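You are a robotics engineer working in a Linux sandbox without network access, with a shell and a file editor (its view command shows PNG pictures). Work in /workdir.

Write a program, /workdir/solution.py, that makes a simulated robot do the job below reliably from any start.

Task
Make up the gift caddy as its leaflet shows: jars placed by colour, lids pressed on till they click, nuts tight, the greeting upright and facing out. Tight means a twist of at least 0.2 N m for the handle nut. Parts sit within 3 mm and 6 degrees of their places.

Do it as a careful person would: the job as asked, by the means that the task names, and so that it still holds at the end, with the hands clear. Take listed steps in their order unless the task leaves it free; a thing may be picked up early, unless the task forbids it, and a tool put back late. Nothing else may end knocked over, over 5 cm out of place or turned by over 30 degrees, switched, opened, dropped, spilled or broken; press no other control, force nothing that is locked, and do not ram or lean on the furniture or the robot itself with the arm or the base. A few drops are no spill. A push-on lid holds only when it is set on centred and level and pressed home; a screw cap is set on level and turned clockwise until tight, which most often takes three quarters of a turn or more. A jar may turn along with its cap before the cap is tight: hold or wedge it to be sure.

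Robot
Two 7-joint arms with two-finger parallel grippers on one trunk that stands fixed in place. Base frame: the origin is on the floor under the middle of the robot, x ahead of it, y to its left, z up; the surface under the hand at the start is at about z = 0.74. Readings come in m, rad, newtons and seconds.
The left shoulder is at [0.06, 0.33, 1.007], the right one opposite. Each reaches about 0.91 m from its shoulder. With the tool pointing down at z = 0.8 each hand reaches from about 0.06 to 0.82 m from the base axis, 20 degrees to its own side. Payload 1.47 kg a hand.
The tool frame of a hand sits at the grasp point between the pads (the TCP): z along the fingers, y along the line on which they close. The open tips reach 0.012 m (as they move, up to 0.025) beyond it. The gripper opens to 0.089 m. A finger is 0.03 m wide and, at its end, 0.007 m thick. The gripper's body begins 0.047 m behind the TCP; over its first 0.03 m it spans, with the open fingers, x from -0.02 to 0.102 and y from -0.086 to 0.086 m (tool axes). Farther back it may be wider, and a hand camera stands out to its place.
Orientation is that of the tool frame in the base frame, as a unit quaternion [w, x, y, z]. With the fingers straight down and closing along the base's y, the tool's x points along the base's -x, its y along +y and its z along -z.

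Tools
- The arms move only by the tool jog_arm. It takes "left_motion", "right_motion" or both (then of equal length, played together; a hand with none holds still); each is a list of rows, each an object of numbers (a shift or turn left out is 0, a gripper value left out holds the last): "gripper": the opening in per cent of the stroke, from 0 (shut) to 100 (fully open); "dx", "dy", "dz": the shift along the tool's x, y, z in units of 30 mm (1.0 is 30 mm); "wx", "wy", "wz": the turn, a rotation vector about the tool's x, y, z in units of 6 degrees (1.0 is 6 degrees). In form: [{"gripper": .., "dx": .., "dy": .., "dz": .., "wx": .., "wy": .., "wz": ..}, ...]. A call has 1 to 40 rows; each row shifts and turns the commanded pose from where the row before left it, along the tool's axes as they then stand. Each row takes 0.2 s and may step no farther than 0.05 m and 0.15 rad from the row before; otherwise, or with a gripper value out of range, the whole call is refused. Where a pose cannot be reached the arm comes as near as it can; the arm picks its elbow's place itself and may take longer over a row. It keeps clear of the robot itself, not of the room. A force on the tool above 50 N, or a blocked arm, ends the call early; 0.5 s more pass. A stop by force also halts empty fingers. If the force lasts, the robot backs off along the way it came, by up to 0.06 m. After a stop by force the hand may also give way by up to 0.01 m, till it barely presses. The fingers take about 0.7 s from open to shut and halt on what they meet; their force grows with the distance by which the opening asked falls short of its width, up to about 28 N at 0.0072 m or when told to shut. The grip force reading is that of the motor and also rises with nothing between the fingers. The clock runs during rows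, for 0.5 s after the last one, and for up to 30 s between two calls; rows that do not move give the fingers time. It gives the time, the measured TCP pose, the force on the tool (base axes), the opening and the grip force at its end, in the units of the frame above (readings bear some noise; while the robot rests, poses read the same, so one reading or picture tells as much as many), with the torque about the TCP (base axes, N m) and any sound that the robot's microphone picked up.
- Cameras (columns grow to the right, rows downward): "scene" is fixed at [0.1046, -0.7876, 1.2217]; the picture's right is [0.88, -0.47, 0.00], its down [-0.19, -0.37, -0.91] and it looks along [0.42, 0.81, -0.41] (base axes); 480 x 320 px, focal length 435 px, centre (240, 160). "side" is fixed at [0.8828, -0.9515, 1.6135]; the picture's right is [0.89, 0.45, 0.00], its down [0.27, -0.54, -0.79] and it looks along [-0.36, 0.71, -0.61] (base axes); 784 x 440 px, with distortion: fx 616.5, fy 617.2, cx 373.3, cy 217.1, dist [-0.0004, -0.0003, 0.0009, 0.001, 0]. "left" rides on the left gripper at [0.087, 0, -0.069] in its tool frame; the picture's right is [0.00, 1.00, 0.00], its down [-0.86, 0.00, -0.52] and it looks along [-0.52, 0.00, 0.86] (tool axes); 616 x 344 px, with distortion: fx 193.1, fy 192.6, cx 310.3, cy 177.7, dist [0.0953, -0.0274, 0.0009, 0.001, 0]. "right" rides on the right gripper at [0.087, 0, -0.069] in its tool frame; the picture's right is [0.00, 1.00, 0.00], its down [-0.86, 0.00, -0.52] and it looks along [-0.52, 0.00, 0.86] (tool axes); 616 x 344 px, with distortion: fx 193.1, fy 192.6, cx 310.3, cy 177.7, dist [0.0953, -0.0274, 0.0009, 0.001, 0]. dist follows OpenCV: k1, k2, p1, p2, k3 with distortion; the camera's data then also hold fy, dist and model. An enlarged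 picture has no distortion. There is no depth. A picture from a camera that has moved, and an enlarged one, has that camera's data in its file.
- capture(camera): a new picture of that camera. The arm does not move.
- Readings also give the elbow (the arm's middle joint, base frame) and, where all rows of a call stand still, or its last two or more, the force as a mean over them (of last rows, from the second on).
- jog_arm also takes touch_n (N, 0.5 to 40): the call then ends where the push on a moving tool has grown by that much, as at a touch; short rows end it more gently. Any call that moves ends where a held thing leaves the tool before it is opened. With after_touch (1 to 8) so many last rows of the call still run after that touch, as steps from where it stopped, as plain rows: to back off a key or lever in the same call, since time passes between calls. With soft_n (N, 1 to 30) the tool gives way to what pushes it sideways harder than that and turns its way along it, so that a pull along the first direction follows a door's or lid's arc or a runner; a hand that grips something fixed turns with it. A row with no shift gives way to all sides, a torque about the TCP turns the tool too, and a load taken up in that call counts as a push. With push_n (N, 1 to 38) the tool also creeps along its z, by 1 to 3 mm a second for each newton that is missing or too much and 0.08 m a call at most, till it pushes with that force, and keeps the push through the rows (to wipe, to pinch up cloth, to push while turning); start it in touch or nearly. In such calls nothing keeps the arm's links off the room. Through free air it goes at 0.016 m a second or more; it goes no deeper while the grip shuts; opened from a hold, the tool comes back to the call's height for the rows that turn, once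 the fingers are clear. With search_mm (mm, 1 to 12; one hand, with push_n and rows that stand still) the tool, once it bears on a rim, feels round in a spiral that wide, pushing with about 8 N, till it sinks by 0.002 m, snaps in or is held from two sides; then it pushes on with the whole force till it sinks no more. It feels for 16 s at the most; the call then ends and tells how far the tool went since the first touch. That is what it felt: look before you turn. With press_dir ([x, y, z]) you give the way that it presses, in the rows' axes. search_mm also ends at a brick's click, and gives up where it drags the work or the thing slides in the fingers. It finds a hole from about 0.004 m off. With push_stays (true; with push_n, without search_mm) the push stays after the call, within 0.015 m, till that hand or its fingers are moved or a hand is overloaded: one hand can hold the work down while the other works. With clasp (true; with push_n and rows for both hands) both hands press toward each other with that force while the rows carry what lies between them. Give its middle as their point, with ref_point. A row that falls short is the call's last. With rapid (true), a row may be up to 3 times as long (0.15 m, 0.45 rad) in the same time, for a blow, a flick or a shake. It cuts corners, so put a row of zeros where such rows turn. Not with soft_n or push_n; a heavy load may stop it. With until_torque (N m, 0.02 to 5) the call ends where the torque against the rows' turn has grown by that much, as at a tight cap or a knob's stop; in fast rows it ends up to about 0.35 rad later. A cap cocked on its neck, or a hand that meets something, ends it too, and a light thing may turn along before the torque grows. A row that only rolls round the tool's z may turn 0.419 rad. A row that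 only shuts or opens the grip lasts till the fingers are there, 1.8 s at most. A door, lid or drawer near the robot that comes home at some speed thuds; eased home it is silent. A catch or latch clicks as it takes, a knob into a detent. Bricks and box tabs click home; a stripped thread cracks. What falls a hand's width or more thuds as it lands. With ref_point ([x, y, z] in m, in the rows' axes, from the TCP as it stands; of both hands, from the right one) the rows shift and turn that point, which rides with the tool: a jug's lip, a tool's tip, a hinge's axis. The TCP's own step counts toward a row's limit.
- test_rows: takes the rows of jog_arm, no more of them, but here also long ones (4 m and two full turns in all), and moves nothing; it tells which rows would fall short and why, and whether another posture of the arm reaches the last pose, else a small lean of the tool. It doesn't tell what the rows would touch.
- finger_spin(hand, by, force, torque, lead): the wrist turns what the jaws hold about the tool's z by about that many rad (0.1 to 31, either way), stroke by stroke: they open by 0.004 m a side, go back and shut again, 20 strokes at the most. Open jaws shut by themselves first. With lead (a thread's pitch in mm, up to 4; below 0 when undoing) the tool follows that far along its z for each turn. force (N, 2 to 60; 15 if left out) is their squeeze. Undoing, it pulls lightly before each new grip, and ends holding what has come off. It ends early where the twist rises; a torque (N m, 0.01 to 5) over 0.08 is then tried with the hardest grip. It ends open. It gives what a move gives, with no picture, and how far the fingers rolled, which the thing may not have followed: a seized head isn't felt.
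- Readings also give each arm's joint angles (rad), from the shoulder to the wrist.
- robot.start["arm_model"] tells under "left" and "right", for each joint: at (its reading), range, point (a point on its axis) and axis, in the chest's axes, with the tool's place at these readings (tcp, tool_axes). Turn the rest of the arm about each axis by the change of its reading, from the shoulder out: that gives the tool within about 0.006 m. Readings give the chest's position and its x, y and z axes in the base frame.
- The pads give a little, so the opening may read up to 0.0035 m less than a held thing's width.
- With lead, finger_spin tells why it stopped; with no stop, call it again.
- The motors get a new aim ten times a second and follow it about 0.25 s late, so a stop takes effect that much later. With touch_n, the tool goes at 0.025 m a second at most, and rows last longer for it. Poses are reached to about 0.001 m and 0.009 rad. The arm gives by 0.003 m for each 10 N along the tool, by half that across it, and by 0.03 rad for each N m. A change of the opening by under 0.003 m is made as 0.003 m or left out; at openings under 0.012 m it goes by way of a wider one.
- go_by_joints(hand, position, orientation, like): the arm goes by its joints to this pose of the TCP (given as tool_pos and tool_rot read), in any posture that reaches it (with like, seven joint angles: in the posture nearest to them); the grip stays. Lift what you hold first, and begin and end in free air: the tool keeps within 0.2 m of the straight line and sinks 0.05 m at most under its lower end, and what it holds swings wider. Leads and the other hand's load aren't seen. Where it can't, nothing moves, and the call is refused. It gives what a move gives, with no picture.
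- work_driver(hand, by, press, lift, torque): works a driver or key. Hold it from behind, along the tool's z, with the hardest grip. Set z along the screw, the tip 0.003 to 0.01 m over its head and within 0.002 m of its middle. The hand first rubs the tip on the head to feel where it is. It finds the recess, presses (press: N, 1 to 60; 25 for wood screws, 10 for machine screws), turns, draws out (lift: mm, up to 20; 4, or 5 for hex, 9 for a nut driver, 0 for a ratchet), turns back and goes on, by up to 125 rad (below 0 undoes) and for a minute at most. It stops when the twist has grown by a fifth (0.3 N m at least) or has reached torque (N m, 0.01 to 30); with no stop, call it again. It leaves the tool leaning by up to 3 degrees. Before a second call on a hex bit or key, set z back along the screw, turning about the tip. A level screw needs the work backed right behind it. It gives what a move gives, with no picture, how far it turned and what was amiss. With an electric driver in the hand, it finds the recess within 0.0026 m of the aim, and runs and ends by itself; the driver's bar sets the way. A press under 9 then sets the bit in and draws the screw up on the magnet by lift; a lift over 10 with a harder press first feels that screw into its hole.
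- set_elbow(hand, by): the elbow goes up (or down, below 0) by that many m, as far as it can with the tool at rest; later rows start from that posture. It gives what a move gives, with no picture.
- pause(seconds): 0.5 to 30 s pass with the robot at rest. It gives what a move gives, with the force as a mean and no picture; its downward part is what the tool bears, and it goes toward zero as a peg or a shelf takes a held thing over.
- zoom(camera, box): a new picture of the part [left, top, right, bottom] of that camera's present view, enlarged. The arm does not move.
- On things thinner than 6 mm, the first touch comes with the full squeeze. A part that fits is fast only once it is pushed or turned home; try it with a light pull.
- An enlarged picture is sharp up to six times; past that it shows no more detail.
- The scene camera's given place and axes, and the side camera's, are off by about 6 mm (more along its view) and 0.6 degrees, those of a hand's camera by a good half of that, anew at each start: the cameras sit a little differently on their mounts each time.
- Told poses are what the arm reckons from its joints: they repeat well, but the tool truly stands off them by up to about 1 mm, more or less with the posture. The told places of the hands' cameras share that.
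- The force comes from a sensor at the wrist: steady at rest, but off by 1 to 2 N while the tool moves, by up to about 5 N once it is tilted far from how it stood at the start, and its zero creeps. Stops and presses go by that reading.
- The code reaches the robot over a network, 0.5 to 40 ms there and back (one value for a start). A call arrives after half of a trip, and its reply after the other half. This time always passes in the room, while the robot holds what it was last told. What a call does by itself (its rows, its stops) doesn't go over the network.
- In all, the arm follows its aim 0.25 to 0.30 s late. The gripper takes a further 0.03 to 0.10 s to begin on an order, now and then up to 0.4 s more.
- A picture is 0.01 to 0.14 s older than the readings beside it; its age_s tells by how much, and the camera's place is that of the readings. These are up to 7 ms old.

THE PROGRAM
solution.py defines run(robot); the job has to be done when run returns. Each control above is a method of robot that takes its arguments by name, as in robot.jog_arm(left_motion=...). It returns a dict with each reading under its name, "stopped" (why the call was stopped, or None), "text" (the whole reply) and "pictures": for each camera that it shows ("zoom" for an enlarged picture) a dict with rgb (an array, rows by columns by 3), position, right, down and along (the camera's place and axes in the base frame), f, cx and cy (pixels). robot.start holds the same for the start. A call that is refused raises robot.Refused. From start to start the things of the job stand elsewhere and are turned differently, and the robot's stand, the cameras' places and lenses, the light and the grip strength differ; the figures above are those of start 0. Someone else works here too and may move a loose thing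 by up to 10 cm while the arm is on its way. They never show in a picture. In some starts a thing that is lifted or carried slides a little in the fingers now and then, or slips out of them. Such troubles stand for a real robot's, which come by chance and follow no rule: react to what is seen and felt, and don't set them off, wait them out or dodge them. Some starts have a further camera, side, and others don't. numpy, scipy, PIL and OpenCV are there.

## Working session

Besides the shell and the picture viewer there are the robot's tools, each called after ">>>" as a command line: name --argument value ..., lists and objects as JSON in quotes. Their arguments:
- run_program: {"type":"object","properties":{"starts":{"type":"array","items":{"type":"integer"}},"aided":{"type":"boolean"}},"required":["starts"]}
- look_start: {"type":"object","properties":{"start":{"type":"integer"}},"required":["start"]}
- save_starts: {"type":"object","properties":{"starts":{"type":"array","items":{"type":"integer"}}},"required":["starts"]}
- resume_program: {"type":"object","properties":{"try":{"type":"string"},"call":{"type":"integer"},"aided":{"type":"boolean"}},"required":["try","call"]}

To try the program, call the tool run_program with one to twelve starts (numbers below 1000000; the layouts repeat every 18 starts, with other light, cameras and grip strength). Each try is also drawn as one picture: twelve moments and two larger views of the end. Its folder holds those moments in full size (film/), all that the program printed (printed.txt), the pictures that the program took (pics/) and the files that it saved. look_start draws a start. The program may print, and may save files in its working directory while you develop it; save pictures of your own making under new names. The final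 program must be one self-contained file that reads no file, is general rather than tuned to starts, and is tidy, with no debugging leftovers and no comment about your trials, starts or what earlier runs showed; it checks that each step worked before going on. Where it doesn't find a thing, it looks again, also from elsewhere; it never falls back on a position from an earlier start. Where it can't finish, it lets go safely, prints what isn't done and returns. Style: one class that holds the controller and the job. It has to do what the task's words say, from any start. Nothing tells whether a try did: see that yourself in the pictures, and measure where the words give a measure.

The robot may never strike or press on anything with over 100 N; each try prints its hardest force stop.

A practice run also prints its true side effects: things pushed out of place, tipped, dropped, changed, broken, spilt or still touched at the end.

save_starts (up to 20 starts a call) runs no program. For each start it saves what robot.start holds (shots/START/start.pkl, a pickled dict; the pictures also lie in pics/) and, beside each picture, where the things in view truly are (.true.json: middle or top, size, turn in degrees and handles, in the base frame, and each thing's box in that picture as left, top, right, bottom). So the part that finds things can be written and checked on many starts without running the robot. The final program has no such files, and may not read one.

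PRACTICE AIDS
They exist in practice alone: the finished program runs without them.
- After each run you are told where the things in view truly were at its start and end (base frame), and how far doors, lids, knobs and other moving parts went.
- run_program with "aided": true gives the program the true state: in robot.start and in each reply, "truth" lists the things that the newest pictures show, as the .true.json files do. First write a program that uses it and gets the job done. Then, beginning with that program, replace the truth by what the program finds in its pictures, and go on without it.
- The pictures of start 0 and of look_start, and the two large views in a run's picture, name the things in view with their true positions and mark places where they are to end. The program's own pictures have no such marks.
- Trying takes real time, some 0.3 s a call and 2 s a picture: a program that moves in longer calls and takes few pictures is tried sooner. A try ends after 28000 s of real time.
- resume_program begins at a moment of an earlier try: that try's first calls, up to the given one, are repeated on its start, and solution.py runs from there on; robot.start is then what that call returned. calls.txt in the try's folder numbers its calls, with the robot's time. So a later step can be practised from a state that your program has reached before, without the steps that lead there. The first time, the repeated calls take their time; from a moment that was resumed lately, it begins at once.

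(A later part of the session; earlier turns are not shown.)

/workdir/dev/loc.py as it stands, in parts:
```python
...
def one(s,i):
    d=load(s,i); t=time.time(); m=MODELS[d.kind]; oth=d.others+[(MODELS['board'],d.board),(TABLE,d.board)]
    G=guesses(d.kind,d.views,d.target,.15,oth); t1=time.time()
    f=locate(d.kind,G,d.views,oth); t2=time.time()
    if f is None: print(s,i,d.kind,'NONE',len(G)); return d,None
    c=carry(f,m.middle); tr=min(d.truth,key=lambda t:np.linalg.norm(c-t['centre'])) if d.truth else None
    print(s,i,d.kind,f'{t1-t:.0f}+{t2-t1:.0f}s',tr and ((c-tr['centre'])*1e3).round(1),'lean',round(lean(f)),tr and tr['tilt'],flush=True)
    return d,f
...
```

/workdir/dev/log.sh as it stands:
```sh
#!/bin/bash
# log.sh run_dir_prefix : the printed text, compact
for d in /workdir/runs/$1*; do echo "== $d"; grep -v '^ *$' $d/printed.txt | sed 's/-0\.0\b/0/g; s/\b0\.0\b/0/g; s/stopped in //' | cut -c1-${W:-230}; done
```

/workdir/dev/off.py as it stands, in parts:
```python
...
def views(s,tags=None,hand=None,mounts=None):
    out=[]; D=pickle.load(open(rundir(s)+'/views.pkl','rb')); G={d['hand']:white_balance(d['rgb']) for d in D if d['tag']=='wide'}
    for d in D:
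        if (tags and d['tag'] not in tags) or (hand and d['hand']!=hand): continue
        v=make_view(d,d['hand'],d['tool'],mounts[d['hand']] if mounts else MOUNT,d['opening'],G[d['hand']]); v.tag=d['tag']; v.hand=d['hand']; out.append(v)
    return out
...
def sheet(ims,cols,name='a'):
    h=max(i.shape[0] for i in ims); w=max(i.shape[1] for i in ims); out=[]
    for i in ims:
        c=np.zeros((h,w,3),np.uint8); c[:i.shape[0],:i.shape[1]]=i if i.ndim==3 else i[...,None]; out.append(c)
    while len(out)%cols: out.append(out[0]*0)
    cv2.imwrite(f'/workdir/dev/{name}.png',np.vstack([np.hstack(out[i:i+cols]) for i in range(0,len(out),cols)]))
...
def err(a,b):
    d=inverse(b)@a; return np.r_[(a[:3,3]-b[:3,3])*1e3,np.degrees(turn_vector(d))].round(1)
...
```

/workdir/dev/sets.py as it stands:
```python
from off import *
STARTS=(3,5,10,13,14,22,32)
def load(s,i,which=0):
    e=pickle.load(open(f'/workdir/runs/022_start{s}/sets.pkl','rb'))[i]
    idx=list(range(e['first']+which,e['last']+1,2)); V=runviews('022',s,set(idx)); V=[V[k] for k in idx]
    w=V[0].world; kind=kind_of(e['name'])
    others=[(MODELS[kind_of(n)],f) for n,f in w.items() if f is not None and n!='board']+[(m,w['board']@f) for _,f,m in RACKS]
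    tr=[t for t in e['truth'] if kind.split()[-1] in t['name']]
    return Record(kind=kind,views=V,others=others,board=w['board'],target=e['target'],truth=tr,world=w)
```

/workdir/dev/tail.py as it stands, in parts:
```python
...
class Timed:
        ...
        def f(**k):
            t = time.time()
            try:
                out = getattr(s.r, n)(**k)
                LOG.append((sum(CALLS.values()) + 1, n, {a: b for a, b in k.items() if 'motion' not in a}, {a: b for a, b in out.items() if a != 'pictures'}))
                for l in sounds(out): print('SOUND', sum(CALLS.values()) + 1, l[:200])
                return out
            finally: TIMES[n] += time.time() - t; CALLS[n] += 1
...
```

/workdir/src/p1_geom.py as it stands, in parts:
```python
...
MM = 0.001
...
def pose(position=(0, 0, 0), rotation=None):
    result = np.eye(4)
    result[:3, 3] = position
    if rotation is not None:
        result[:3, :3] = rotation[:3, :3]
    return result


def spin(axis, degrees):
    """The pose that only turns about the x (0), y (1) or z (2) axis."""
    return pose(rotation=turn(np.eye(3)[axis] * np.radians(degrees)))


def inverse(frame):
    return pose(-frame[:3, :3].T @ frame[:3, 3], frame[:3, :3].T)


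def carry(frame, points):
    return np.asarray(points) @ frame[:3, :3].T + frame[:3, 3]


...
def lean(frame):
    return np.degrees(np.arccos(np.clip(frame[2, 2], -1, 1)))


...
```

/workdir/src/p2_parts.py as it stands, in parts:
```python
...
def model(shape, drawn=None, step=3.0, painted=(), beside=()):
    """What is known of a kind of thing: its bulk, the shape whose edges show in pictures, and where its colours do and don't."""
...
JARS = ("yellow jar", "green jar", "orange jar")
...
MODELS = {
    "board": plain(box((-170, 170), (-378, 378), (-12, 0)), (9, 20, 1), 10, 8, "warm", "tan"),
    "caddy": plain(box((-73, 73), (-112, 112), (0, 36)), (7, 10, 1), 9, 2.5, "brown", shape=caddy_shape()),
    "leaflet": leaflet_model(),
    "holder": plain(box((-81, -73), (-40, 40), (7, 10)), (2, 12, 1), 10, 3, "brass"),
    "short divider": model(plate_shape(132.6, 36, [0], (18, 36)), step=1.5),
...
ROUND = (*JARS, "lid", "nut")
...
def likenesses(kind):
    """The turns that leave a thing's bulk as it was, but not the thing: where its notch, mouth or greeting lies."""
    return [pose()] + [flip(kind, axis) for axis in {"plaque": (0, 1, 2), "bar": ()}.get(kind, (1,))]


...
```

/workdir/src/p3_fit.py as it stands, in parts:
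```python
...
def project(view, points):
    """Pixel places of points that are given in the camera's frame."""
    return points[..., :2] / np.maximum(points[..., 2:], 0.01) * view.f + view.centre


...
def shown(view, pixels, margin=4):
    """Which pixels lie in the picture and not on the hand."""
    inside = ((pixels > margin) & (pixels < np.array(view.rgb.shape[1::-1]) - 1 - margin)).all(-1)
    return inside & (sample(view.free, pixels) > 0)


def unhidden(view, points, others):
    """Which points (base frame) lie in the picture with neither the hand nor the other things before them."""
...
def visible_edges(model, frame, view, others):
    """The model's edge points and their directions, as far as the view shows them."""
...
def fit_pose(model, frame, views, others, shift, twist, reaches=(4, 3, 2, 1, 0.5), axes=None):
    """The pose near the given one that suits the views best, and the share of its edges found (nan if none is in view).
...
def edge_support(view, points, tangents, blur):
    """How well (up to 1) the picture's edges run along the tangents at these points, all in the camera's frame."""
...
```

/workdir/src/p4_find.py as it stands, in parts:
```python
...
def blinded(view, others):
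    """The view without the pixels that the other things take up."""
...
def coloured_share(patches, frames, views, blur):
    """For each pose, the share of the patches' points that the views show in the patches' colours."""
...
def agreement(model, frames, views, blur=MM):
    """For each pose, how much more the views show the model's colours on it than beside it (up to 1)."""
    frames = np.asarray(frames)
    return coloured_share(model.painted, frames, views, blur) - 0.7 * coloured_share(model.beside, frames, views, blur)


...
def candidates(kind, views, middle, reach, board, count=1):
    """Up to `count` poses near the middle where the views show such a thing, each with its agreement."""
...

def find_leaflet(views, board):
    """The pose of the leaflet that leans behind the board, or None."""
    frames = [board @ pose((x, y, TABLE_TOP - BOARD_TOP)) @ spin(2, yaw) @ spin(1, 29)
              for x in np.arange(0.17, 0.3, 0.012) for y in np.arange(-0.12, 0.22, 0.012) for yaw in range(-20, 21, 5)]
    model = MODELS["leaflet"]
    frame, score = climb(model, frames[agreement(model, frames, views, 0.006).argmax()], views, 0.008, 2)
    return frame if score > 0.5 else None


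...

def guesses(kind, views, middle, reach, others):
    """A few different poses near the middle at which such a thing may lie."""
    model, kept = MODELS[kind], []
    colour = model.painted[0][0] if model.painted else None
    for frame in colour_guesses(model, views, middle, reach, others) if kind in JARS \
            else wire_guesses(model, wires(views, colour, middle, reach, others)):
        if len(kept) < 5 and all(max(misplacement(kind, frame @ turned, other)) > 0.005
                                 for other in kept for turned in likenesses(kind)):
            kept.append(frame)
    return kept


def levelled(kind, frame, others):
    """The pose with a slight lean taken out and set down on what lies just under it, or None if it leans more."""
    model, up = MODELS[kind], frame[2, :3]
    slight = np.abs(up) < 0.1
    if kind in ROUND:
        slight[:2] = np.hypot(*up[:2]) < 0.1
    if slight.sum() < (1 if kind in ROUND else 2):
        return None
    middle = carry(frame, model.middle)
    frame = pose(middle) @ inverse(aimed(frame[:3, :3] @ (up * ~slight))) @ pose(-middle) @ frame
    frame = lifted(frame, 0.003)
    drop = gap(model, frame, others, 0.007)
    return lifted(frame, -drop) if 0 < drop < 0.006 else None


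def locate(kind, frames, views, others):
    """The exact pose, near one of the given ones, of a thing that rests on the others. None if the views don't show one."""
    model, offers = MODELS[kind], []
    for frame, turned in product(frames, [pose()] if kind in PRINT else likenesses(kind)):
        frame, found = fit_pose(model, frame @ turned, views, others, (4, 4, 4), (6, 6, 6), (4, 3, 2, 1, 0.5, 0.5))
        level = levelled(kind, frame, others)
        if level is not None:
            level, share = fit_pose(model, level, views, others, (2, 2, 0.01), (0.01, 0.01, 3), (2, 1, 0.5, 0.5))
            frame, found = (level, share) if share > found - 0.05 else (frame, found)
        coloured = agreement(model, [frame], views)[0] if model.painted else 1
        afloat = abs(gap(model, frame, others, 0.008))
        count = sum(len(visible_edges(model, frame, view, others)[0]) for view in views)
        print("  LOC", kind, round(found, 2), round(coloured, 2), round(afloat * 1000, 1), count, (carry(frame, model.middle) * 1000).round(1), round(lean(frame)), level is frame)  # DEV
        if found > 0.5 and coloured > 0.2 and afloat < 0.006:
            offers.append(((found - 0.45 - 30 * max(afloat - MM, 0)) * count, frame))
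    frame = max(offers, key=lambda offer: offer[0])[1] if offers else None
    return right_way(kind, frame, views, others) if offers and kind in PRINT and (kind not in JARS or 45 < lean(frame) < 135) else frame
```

View /workdir/dev/a.png

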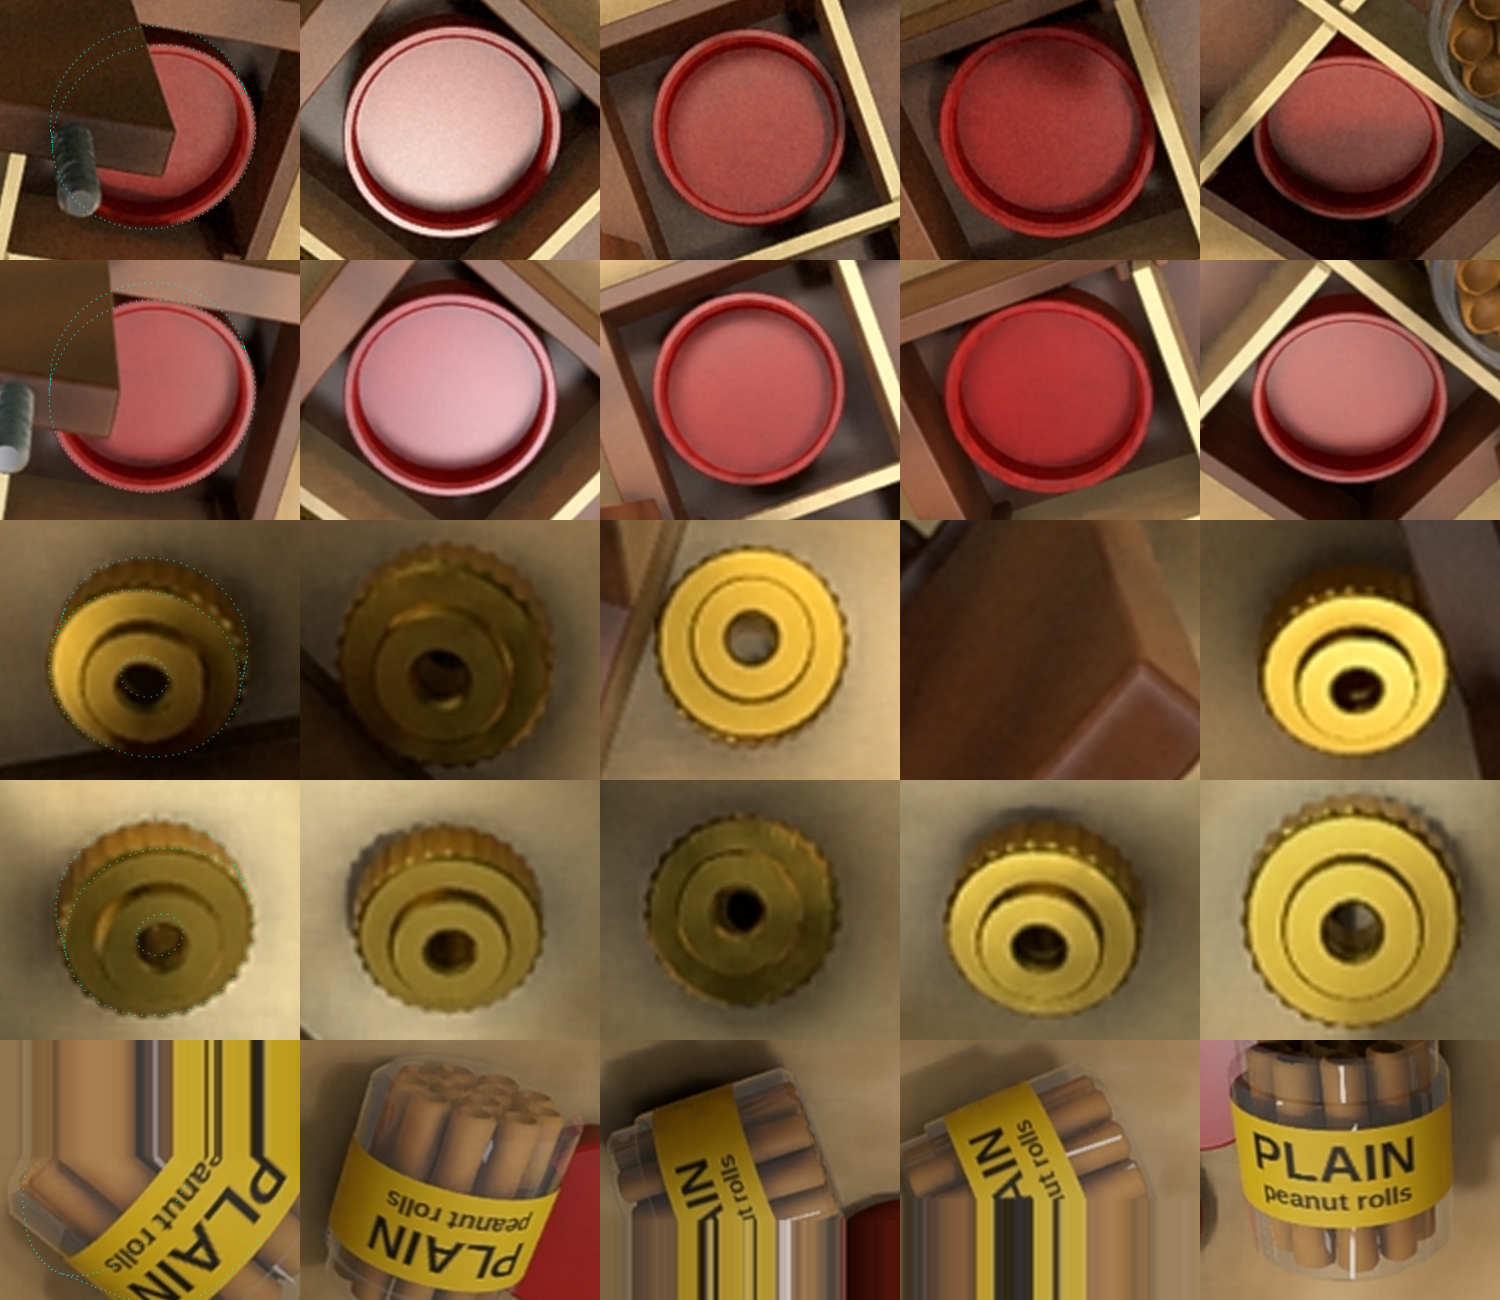

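```bash
cd /workdir && python3 - <<'E'
p='src/p4_find.py'; s=open(p).read()
s=s.replace('''        coloured = agreement(model, [frame], views)[0] if model.painted else 1
''','''        coloured = coloured_share(model.painted, frame @ np.array(likenesses(kind)), views, MM).max() if model.painted else 1
''')
s=s.replace('''        frame, found = fit_pose(model, frame @ turned, views, others, (4, 4, 4), (6, 6, 6), (4, 3, 2, 1, 0.5, 0.5))
''','''        frame, _ = fit_pose(model, frame @ turned, views, others, (4, 4, 4), (6, 6, 6), (4, 3, 2))
        frame = frame if kind in ROUND else ends_matched(model, frame, views, others)
        frame, found = fit_pose(model, frame, views, others, (3, 3, 3), (4, 4, 4), (1.5, 1, 0.5, 0.5))
''')
s=s.replace('''def levelled(''','''def ends_matched(model, frame, views, others):
    """The pose slid along the thing's length till its cross edges lie best on those in the pictures."""
    shifts = np.arange(-25, 26)[:, None] * MM * frame[:3, 1]
    scores = -np.linalg.norm(shifts, axis=1)
    for view in views:
        points, tangents = visible_edges(model, frame, view, [])
        points, tangents = carry(frame, points[np.abs(tangents[:, 1]) < 0.8]), tangents[np.abs(tangents[:, 1]) < 0.8] @ frame[:3, :3].T
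        if len(points):
            points = points + shifts[:, None]
            seen = unhidden(view, points.reshape(-1, 3), others).reshape(len(shifts), -1)
            scores += (seen * edge_support(view, carry(inverse(view.camera), points), tangents @ view.camera[:3, :3], MM)).sum(1)
    return pose(shifts[scores.argmax()]) @ frame


def levelled(''')
s=s.replace('''def guesses(kind, views, middle, reach, others):''','''def guesses(kind, views, middle, reach, others, board):''')
s=s.replace('''            kept.append(frame)
    return kept
''','''            kept.append(frame)
    if kind in JARS:
        kept += [frame for frame, _ in candidates(kind, [blinded(view, others[:-2]) for view in views], middle, reach, board)]
    return kept
''').replace("[blinded(view, others[:-2]) for view in views], middle, reach, board)]","views, middle, reach, board, 2)]")
open(p,'w').write(s)
E
cd dev; sed -i 's/d.target,.15,oth)/d.target,.15,oth,d.board)/' loc.py; python3 - <<'E'
s=open('loc.py').read()
s=s.replace("print(s,i,d.kind,f'{t1-t:.0f}+{t2-t1:.0f}s',tr and ((c-tr['centre'])*1e3).round(1),'lean',round(lean(f)),tr and tr['tilt'],flush=True)",
"e=np.linalg.norm(c-tr['centre'])*1e3 if tr else 999; print(f'{s}/{i}',d.kind[-3:],f'e{e:.1f}' if e<40 else '',round(lean(f)),tr['tilt'] if e<40 else '',end=' | ',flush=True)")
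open('loc.py','w').write(s)
E
(python3 loc.py 3 5 13 22 > /tmp/o1 2>&1 & python3 loc.py 10 14 32 > /tmp/o2 2>&1; wait); cat /tmp/o1 /tmp/o2; python3 -c "
from off import *
sheet(pickle.load(open('/tmp/ims3.pkl','rb'))+pickle.load(open('/tmp/ims10.pkl','rb')),8)"
```

```text
3/0 lid  0  | 3/1 jar e0.7 0 0 | 3/2 nut e0.8 180 180 | 3/3 lid  180  | 3/4 que e0.4 90 90 | 3/5 jar  0  | 3/6 bar e0.2 0 0 | 3/7 nut e0.4 180 180 | 5/0 lid e2.7 2 0 | 5/1 jar e2.2 0 0 | 5/2 nut e1.2 177 180 | 5/3 lid  40  | 5/4 que e0.8 90 90 | 5/5 jar e1.7 1 0 | 5/6 bar e1.2 0 180 | 5/7 nut e0.9 0 0 | 13/0 lid  0  | 13/1 jar e1.9 90 90 | 13/2 nut e0.9 16 13 | 13/3 lid e0.6 180 180 | 13/4 que e0.3 91 89 | 13/5 jar e1.0 180 180 | 13/6 bar e1.3 6 6 | 13/7 nut e0.4 17 13 | 22/0 lid  0  | 22/1 jar e1.0 90 90 | 22/2 nut e0.4 0 0 | 22/3 lid  180  | 22/4 que e1.0 90 90 | 22/5 jar e0.8 0 0 | 22/6 bar e0.9 23 23 | 22/7 nut e1.5 40 34 | 10/0 lid  0  | 10/1 jar e1.7 90 90 | 10/2 nut e2.1 178 180 | 10/3 lid  180  | 10/4 que e1.6 31 148 | 10/5 jar e1.8 90 90 | 10/6 bar e1.4 0 0 | 10/7 nut e1.6 180 180 | 14/0 lid e0.4 0 0 | 14/1 jar e1.7 90 90 | 14/2 nut e0.8 180 180 | 14/3 lid  180  | 14/4 que e2.1 90 90 | 14/5 jar e0.6 0 0 | 14/6 bar e0.2 0 0 | 14/7 nut e1.3 7 0 | 32/0 lid e0.5 0 0 | 32/1 jar e0.3 90 90 | 32/2 nut e1.3 180 180 | 32/3 lid e0.4 180 180 | 32/4 que e1.0 90 90 | 32/5 jar e0.5 0 0 | 32/6 bar e0.6 90 90 | 32/7 nut e0.4 180 180 | 
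```

View /workdir/dev/a.png

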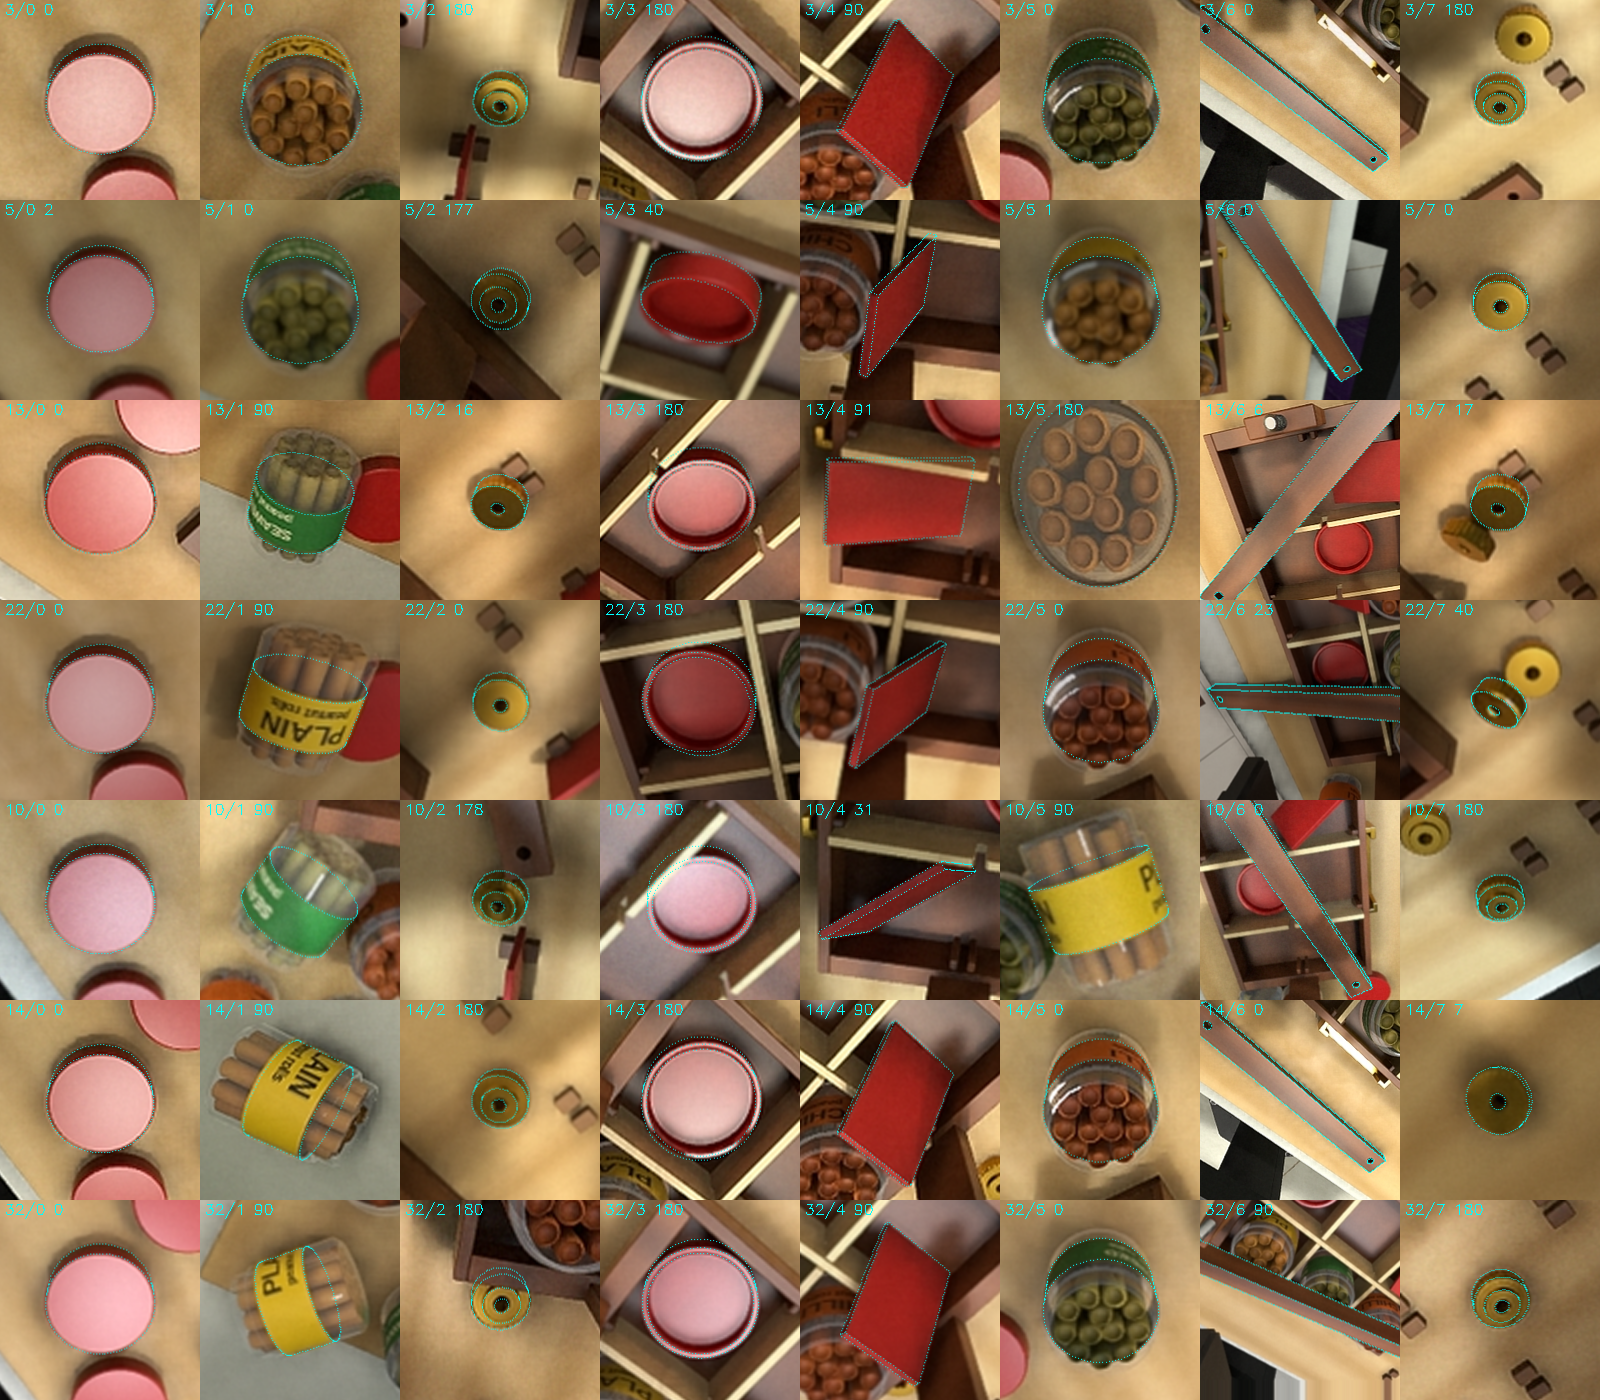

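```bash
cd /workdir && python3 - <<'E'
p='src/p4_find.py'; s=open(p).read()
s=s.replace("slight = np.abs(up) < 0.1\n","slight = np.abs(up) < 0.16\n").replace("np.hypot(*up[:2]) < 0.1\n","np.hypot(*up[:2]) < 0.16\n").replace("share > found - 0.05","share > found - 0.13")
s=s.replace('''def find_leaflet(''','''def find_moved(model, frame, contents, views):
    """The pose of a thing that has been pushed aside with its contents (model, pose in its frame), and the share found."""
    def others(place):
        return [(other, place @ home) for other, home in contents]

    shifts = np.mgrid[-0.13:0.131:0.005, -0.13:0.131:0.005, :1].reshape(3, -1).T
    turned = [frame @ spin(2, yaw) for yaw in range(-45, 46, 3)]
    scores = np.zeros((len(turned), len(shifts)))
    for view, (i, place) in product(views, enumerate(turned)):
        points, tangents = (values[::6] for values in visible_edges(model, place, view, others(place)))
        points = carry(inverse(view.camera), carry(place, points) + shifts[:, None]).astype(np.float32)
        if len(tangents):
            scores[i] += (edge_support(view, points, tangents @ (inverse(view.camera) @ place)[:3, :3].T, 2.5 * MM)
                          * shown(view, project(view, points))).sum(1)
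    fits = []
    for _ in range(4):
        i, k = np.unravel_index(scores.argmax(), scores.shape)
        scores[max(i - 2, 0):i + 3, np.linalg.norm(shifts - shifts[k], axis=1) < 0.012] = -np.inf
        place = pose(shifts[k]) @ turned[i]
        fits.append(fit_pose(model, place, views, others(place), (5, 5, 0.01), (0.01, 0.01, 3), (5, 4, 3, 2, 1, 0.5)))
    print("MOVED", [round(f, 2) for _, f in fits])  # DEV
    return max(fits, key=lambda fit: np.nan_to_num(fit[1]))


def find_leaflet(''')
open(p,'w').write(s)
E
cd dev; cat > t.py <<'E'
from sets import *
rng=np.random.default_rng(1)
for s,i in((3,3),(5,4),(10,6),(14,4),(22,2),(32,6),(13,3),(5,7)):
    d=load(s,i); c=d.world['caddy']; m=MODELS['caddy']
    con=[(mm,inverse(c)@f) for mm,f in d.others if mm is not m and np.abs(carry(inverse(c),f[:3,3])[:2]/[.07,.11]).max()<1]
    a=rng.uniform(0,6.3); f=pose((.1*np.cos(a),.1*np.sin(a),0))@c@spin(2,rng.uniform(-25,25)); t=time.time()
    g,fo=find_moved(m,f,con,d.views[::2]); print(s,i,len(con),err(g,c),round(time.time()-t,1))
E
python3 t.py
```

```text
MOVED [np.float64(0.87), np.float64(0.61), np.float64(0.37), np.float64(0.36)]
3 3 6 [-0.2 -0.8  0.   0.   0.  -0. ] 6.6
MOVED [np.float64(0.87), np.float64(0.54), np.float64(0.33), np.float64(0.28)]
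5 4 6 [ 0.9  1.7 -0.  -0.   0.  -0.1] 7.0
MOVED [np.float64(0.77), np.float64(0.49), np.float64(0.39), np.float64(0.48)]
10 6 2 [-1.7 -1.2 -0.   0.   0.   0.4] 8.6
MOVED [np.float64(0.88), np.float64(0.58), np.float64(0.59), np.float64(0.47)]
14 4 6 [-0.8 -0.1  0.   0.   0.  -0. ] 7.9
MOVED [np.float64(0.83), np.float64(0.41), np.float64(0.31), np.float64(0.39)]
22 2 6 [ 1.1  0.9 -0.   0.   0.   0.1] 5.8
MOVED [np.float64(0.86), np.float64(0.6), np.float64(0.59), np.float64(0.48)]
32 6 6 [-0.5 -0.3 -0.   0.   0.  -0. ] 6.4
MOVED [np.float64(0.92), np.float64(0.61), np.float64(0.6), np.float64(0.46)]
13 3 2 [-0.1  0.3  0.   0.   0.   0. ] 7.0
MOVED [np.float64(0.86), np.float64(0.4), np.float64(0.33), np.float64(0.32)]
5 7 6 [ 0.7  1.8 -0.   0.   0.  -0. ] 2.5
```

```bash
cd /workdir; cat > dev/stats.py <<'E'
import re,sys,glob,numpy as np
R={}
for pat in sys.argv[1:]:
  for f in glob.glob(f'/workdir/runs/{pat}*/printed.txt'):
    t=open(f).read()
    for m in re.finditer(r'CONFIRM ([a-z ]+?) \d+ ([\d.]+|nan)',t): R.setdefault('confirm '+m[1].split()[-1],[]).append(float(m[2]))
    for k in ('TRACK','ALIGN','HELD'):
        for m in re.finditer(k+r' ([\d.]+|nan)',t): R.setdefault(k,[]).append(float(m[1]))
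for k,v in sorted(R.items()): v=np.sort(v); print(k,len(v),v[:9],np.nanpercentile(v,[5,25,50]).round(2))
E
python3 dev/stats.py 021 022; grep -B3 -A3 "long divider is not" runs/022_start13/printed.txt | cut -c1-250; W=200 dev/log.sh 021_start4 | sed -n 100,126p
```

```text
ALIGN 187 [0.45 0.46 0.49 0.5  0.5  0.51 0.52 0.52 0.53] [0.53 0.69 0.79]
HELD 129 [0. 0. 0. 0. 0. 0. 0. 0. 0.] [0.   0.   0.78]
TRACK 188 [0.1  0.74 0.74 0.76 0.77 0.77 0.78 0.78 0.79] [0.79 0.85 0.88]
confirm bar 14 [0.77 0.77 0.8  0.88 0.88 0.88 0.9  0.92 0.93] [0.77 0.88 0.91]
confirm divider 99 [0.77 0.78 0.78 0.82 0.84 0.85 0.86 0.86 0.87] [0.85 0.94 0.97]
confirm jar 149 [0.   0.   0.   0.05 0.45 0.47 0.52 0.61 0.61] [0.61 0.71 0.76]
confirm lid 49 [0.43 0.45 0.5  0.64 0.68 0.69 0.69 0.73 0.75] [0.56 0.8  0.82]
confirm nut 28 [0.62 0.63 0.64 0.64 0.66 0.66 0.67 0.69 0.69] [0.63 0.68 0.71]
confirm plaque 14 [0.79 0.83 0.83 0.87 0.91 0.91 0.94 0.94 0.96] [0.82 0.88 0.94]
[127] [128] HELD 0.87 [1.7 -0.3 -6.6 0.1 2.2 0.1] LEG 426.6 left rest
[129] [130] HELD 0.86 [0.5 0.0 -0.8 0.0 -0.5 -0.0] ARRIVE [0.0 0.1 -0.3 0.2 0.1 0.0] LOWER stopped in row 8 ( [0.4 0.2 8.5 0.2 0.1 0.0] [0.4, -0.1, 0.3]
[131] [132] [133] SEE long divider 2 0.2 [562.6 563.5 817.4] 40
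SETBACK the long divider is not where it was
[134] CONFIRM lid 11 0.98 [-0.9 -0.8 0.0 0.0 0.0 -0.0]
[135] CONFIRM lid 11 0.83 [0.7 -0.3 0.0 -0.0 0.0 -0.0]
GRIP left lid 11 54.3 [-0.7 0.1 -0.1 0.2 -0.3 -0.0]
[114] CONFIRM lid 9 0.93 [0.3 0.9 0 0 0 0]
[115] CONFIRM lid 9 0.82 [0.6 -0.4 0 0 0 0]
GRIP left lid 9 53.1 [-0.1 0 -0.2 0.1 0.1 0.1]
CK 326 LEG 568.9 left place
[116] [117] TRACK 0.82 [0.3 -0.5 0.5 0 0 0] [118] ALIGN 0.69 0.2 0 0] CONFIRM green jar 5 0.62 [0.5 -2.1 0 0 0 0]
HELD 0 [0 0 0 0 0 0] ARRIVE [0.2 -0.5 0 0.1 0 -0.2] LOWER row 9 ( [0.5 -0.2 7.1 0.2 0 -0.2] [-0.3, 0.2, -0.5]
SOUND 339 snap
PRESS None [-3.0 2.3 -12.0 0 0 0] [0 0 -0.5 -0.1 -0.5 -0.2] [-0.4  0.8 15.6] snap
[119] [120] TRACK 0.86 [-0.1 0.2 0.1 0 0 0] [121] ALIGN 0.68 0.2 0 0] CONFIRM lid 9 0.81 [-0.5 1.3 -0.2 0 0 0]
DONE lid 9 [1.  0.3] [0 1.0 -0.3 0 0 0]
CK 344 PLAN 592.0 lid 11 left 180 1.3
[122] CONFIRM lid 11 0.89 [0.7 0.7 0 0 0 0]
[123] CONFIRM lid 11 0.8 [0.5 -0.2 0 0 0 0]
GRIP left lid 11 53.5 [-0.2 0 0.4 0.2 0 0.1]
CK 352 LEG 608.6 left place
[124] [125] TRACK 0.89 [-0.1 0.2 -0.2 0 0 0] [126] ALIGN 0.7 -0.2 0 0] CONFIRM green jar 6 0 [0 0 0 0 0 0]
Setback: the jar is not where it was
[127] [128] HELD 0 [0 0 0 0 0 0] ARRIVE [0 -0.1 0 -0.2 -0.1 0.2] LOWER row 14  [0.2 0.1 -1.9 -0.1 -0.1 0.2] [-0.3, 0, -0.1]
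[129] [130] [131] [132] [133] [134] [135] [136] [137] [138] [139] [140] [141] CK 407 PLAN 708.7 lid 10 left 180 1.3
[142] CONFIRM lid 10 0.97 [0.1 1.0 0 0 0 0]
[143] CONFIRM lid 10 0.79 [0.5 -0.2 0 0 0 0]
GRIP left lid 10 53.1 [-0.6 0.2 -0.2 0 0 -0.1]
CK 415 LEG 734.0 left place
[144] [145] TRACK 0.91 [0.2 0.4 -0.1 0 0 -0.1] [146] ALIGN 0.7 -0.1 0 0] CONFIRM green jar 6 0 [0 0 0 0 0 0]
Setback: the jar is not where it was
Setback: the lid slipped out
.obstacles())(points))[-1], [target()])
```

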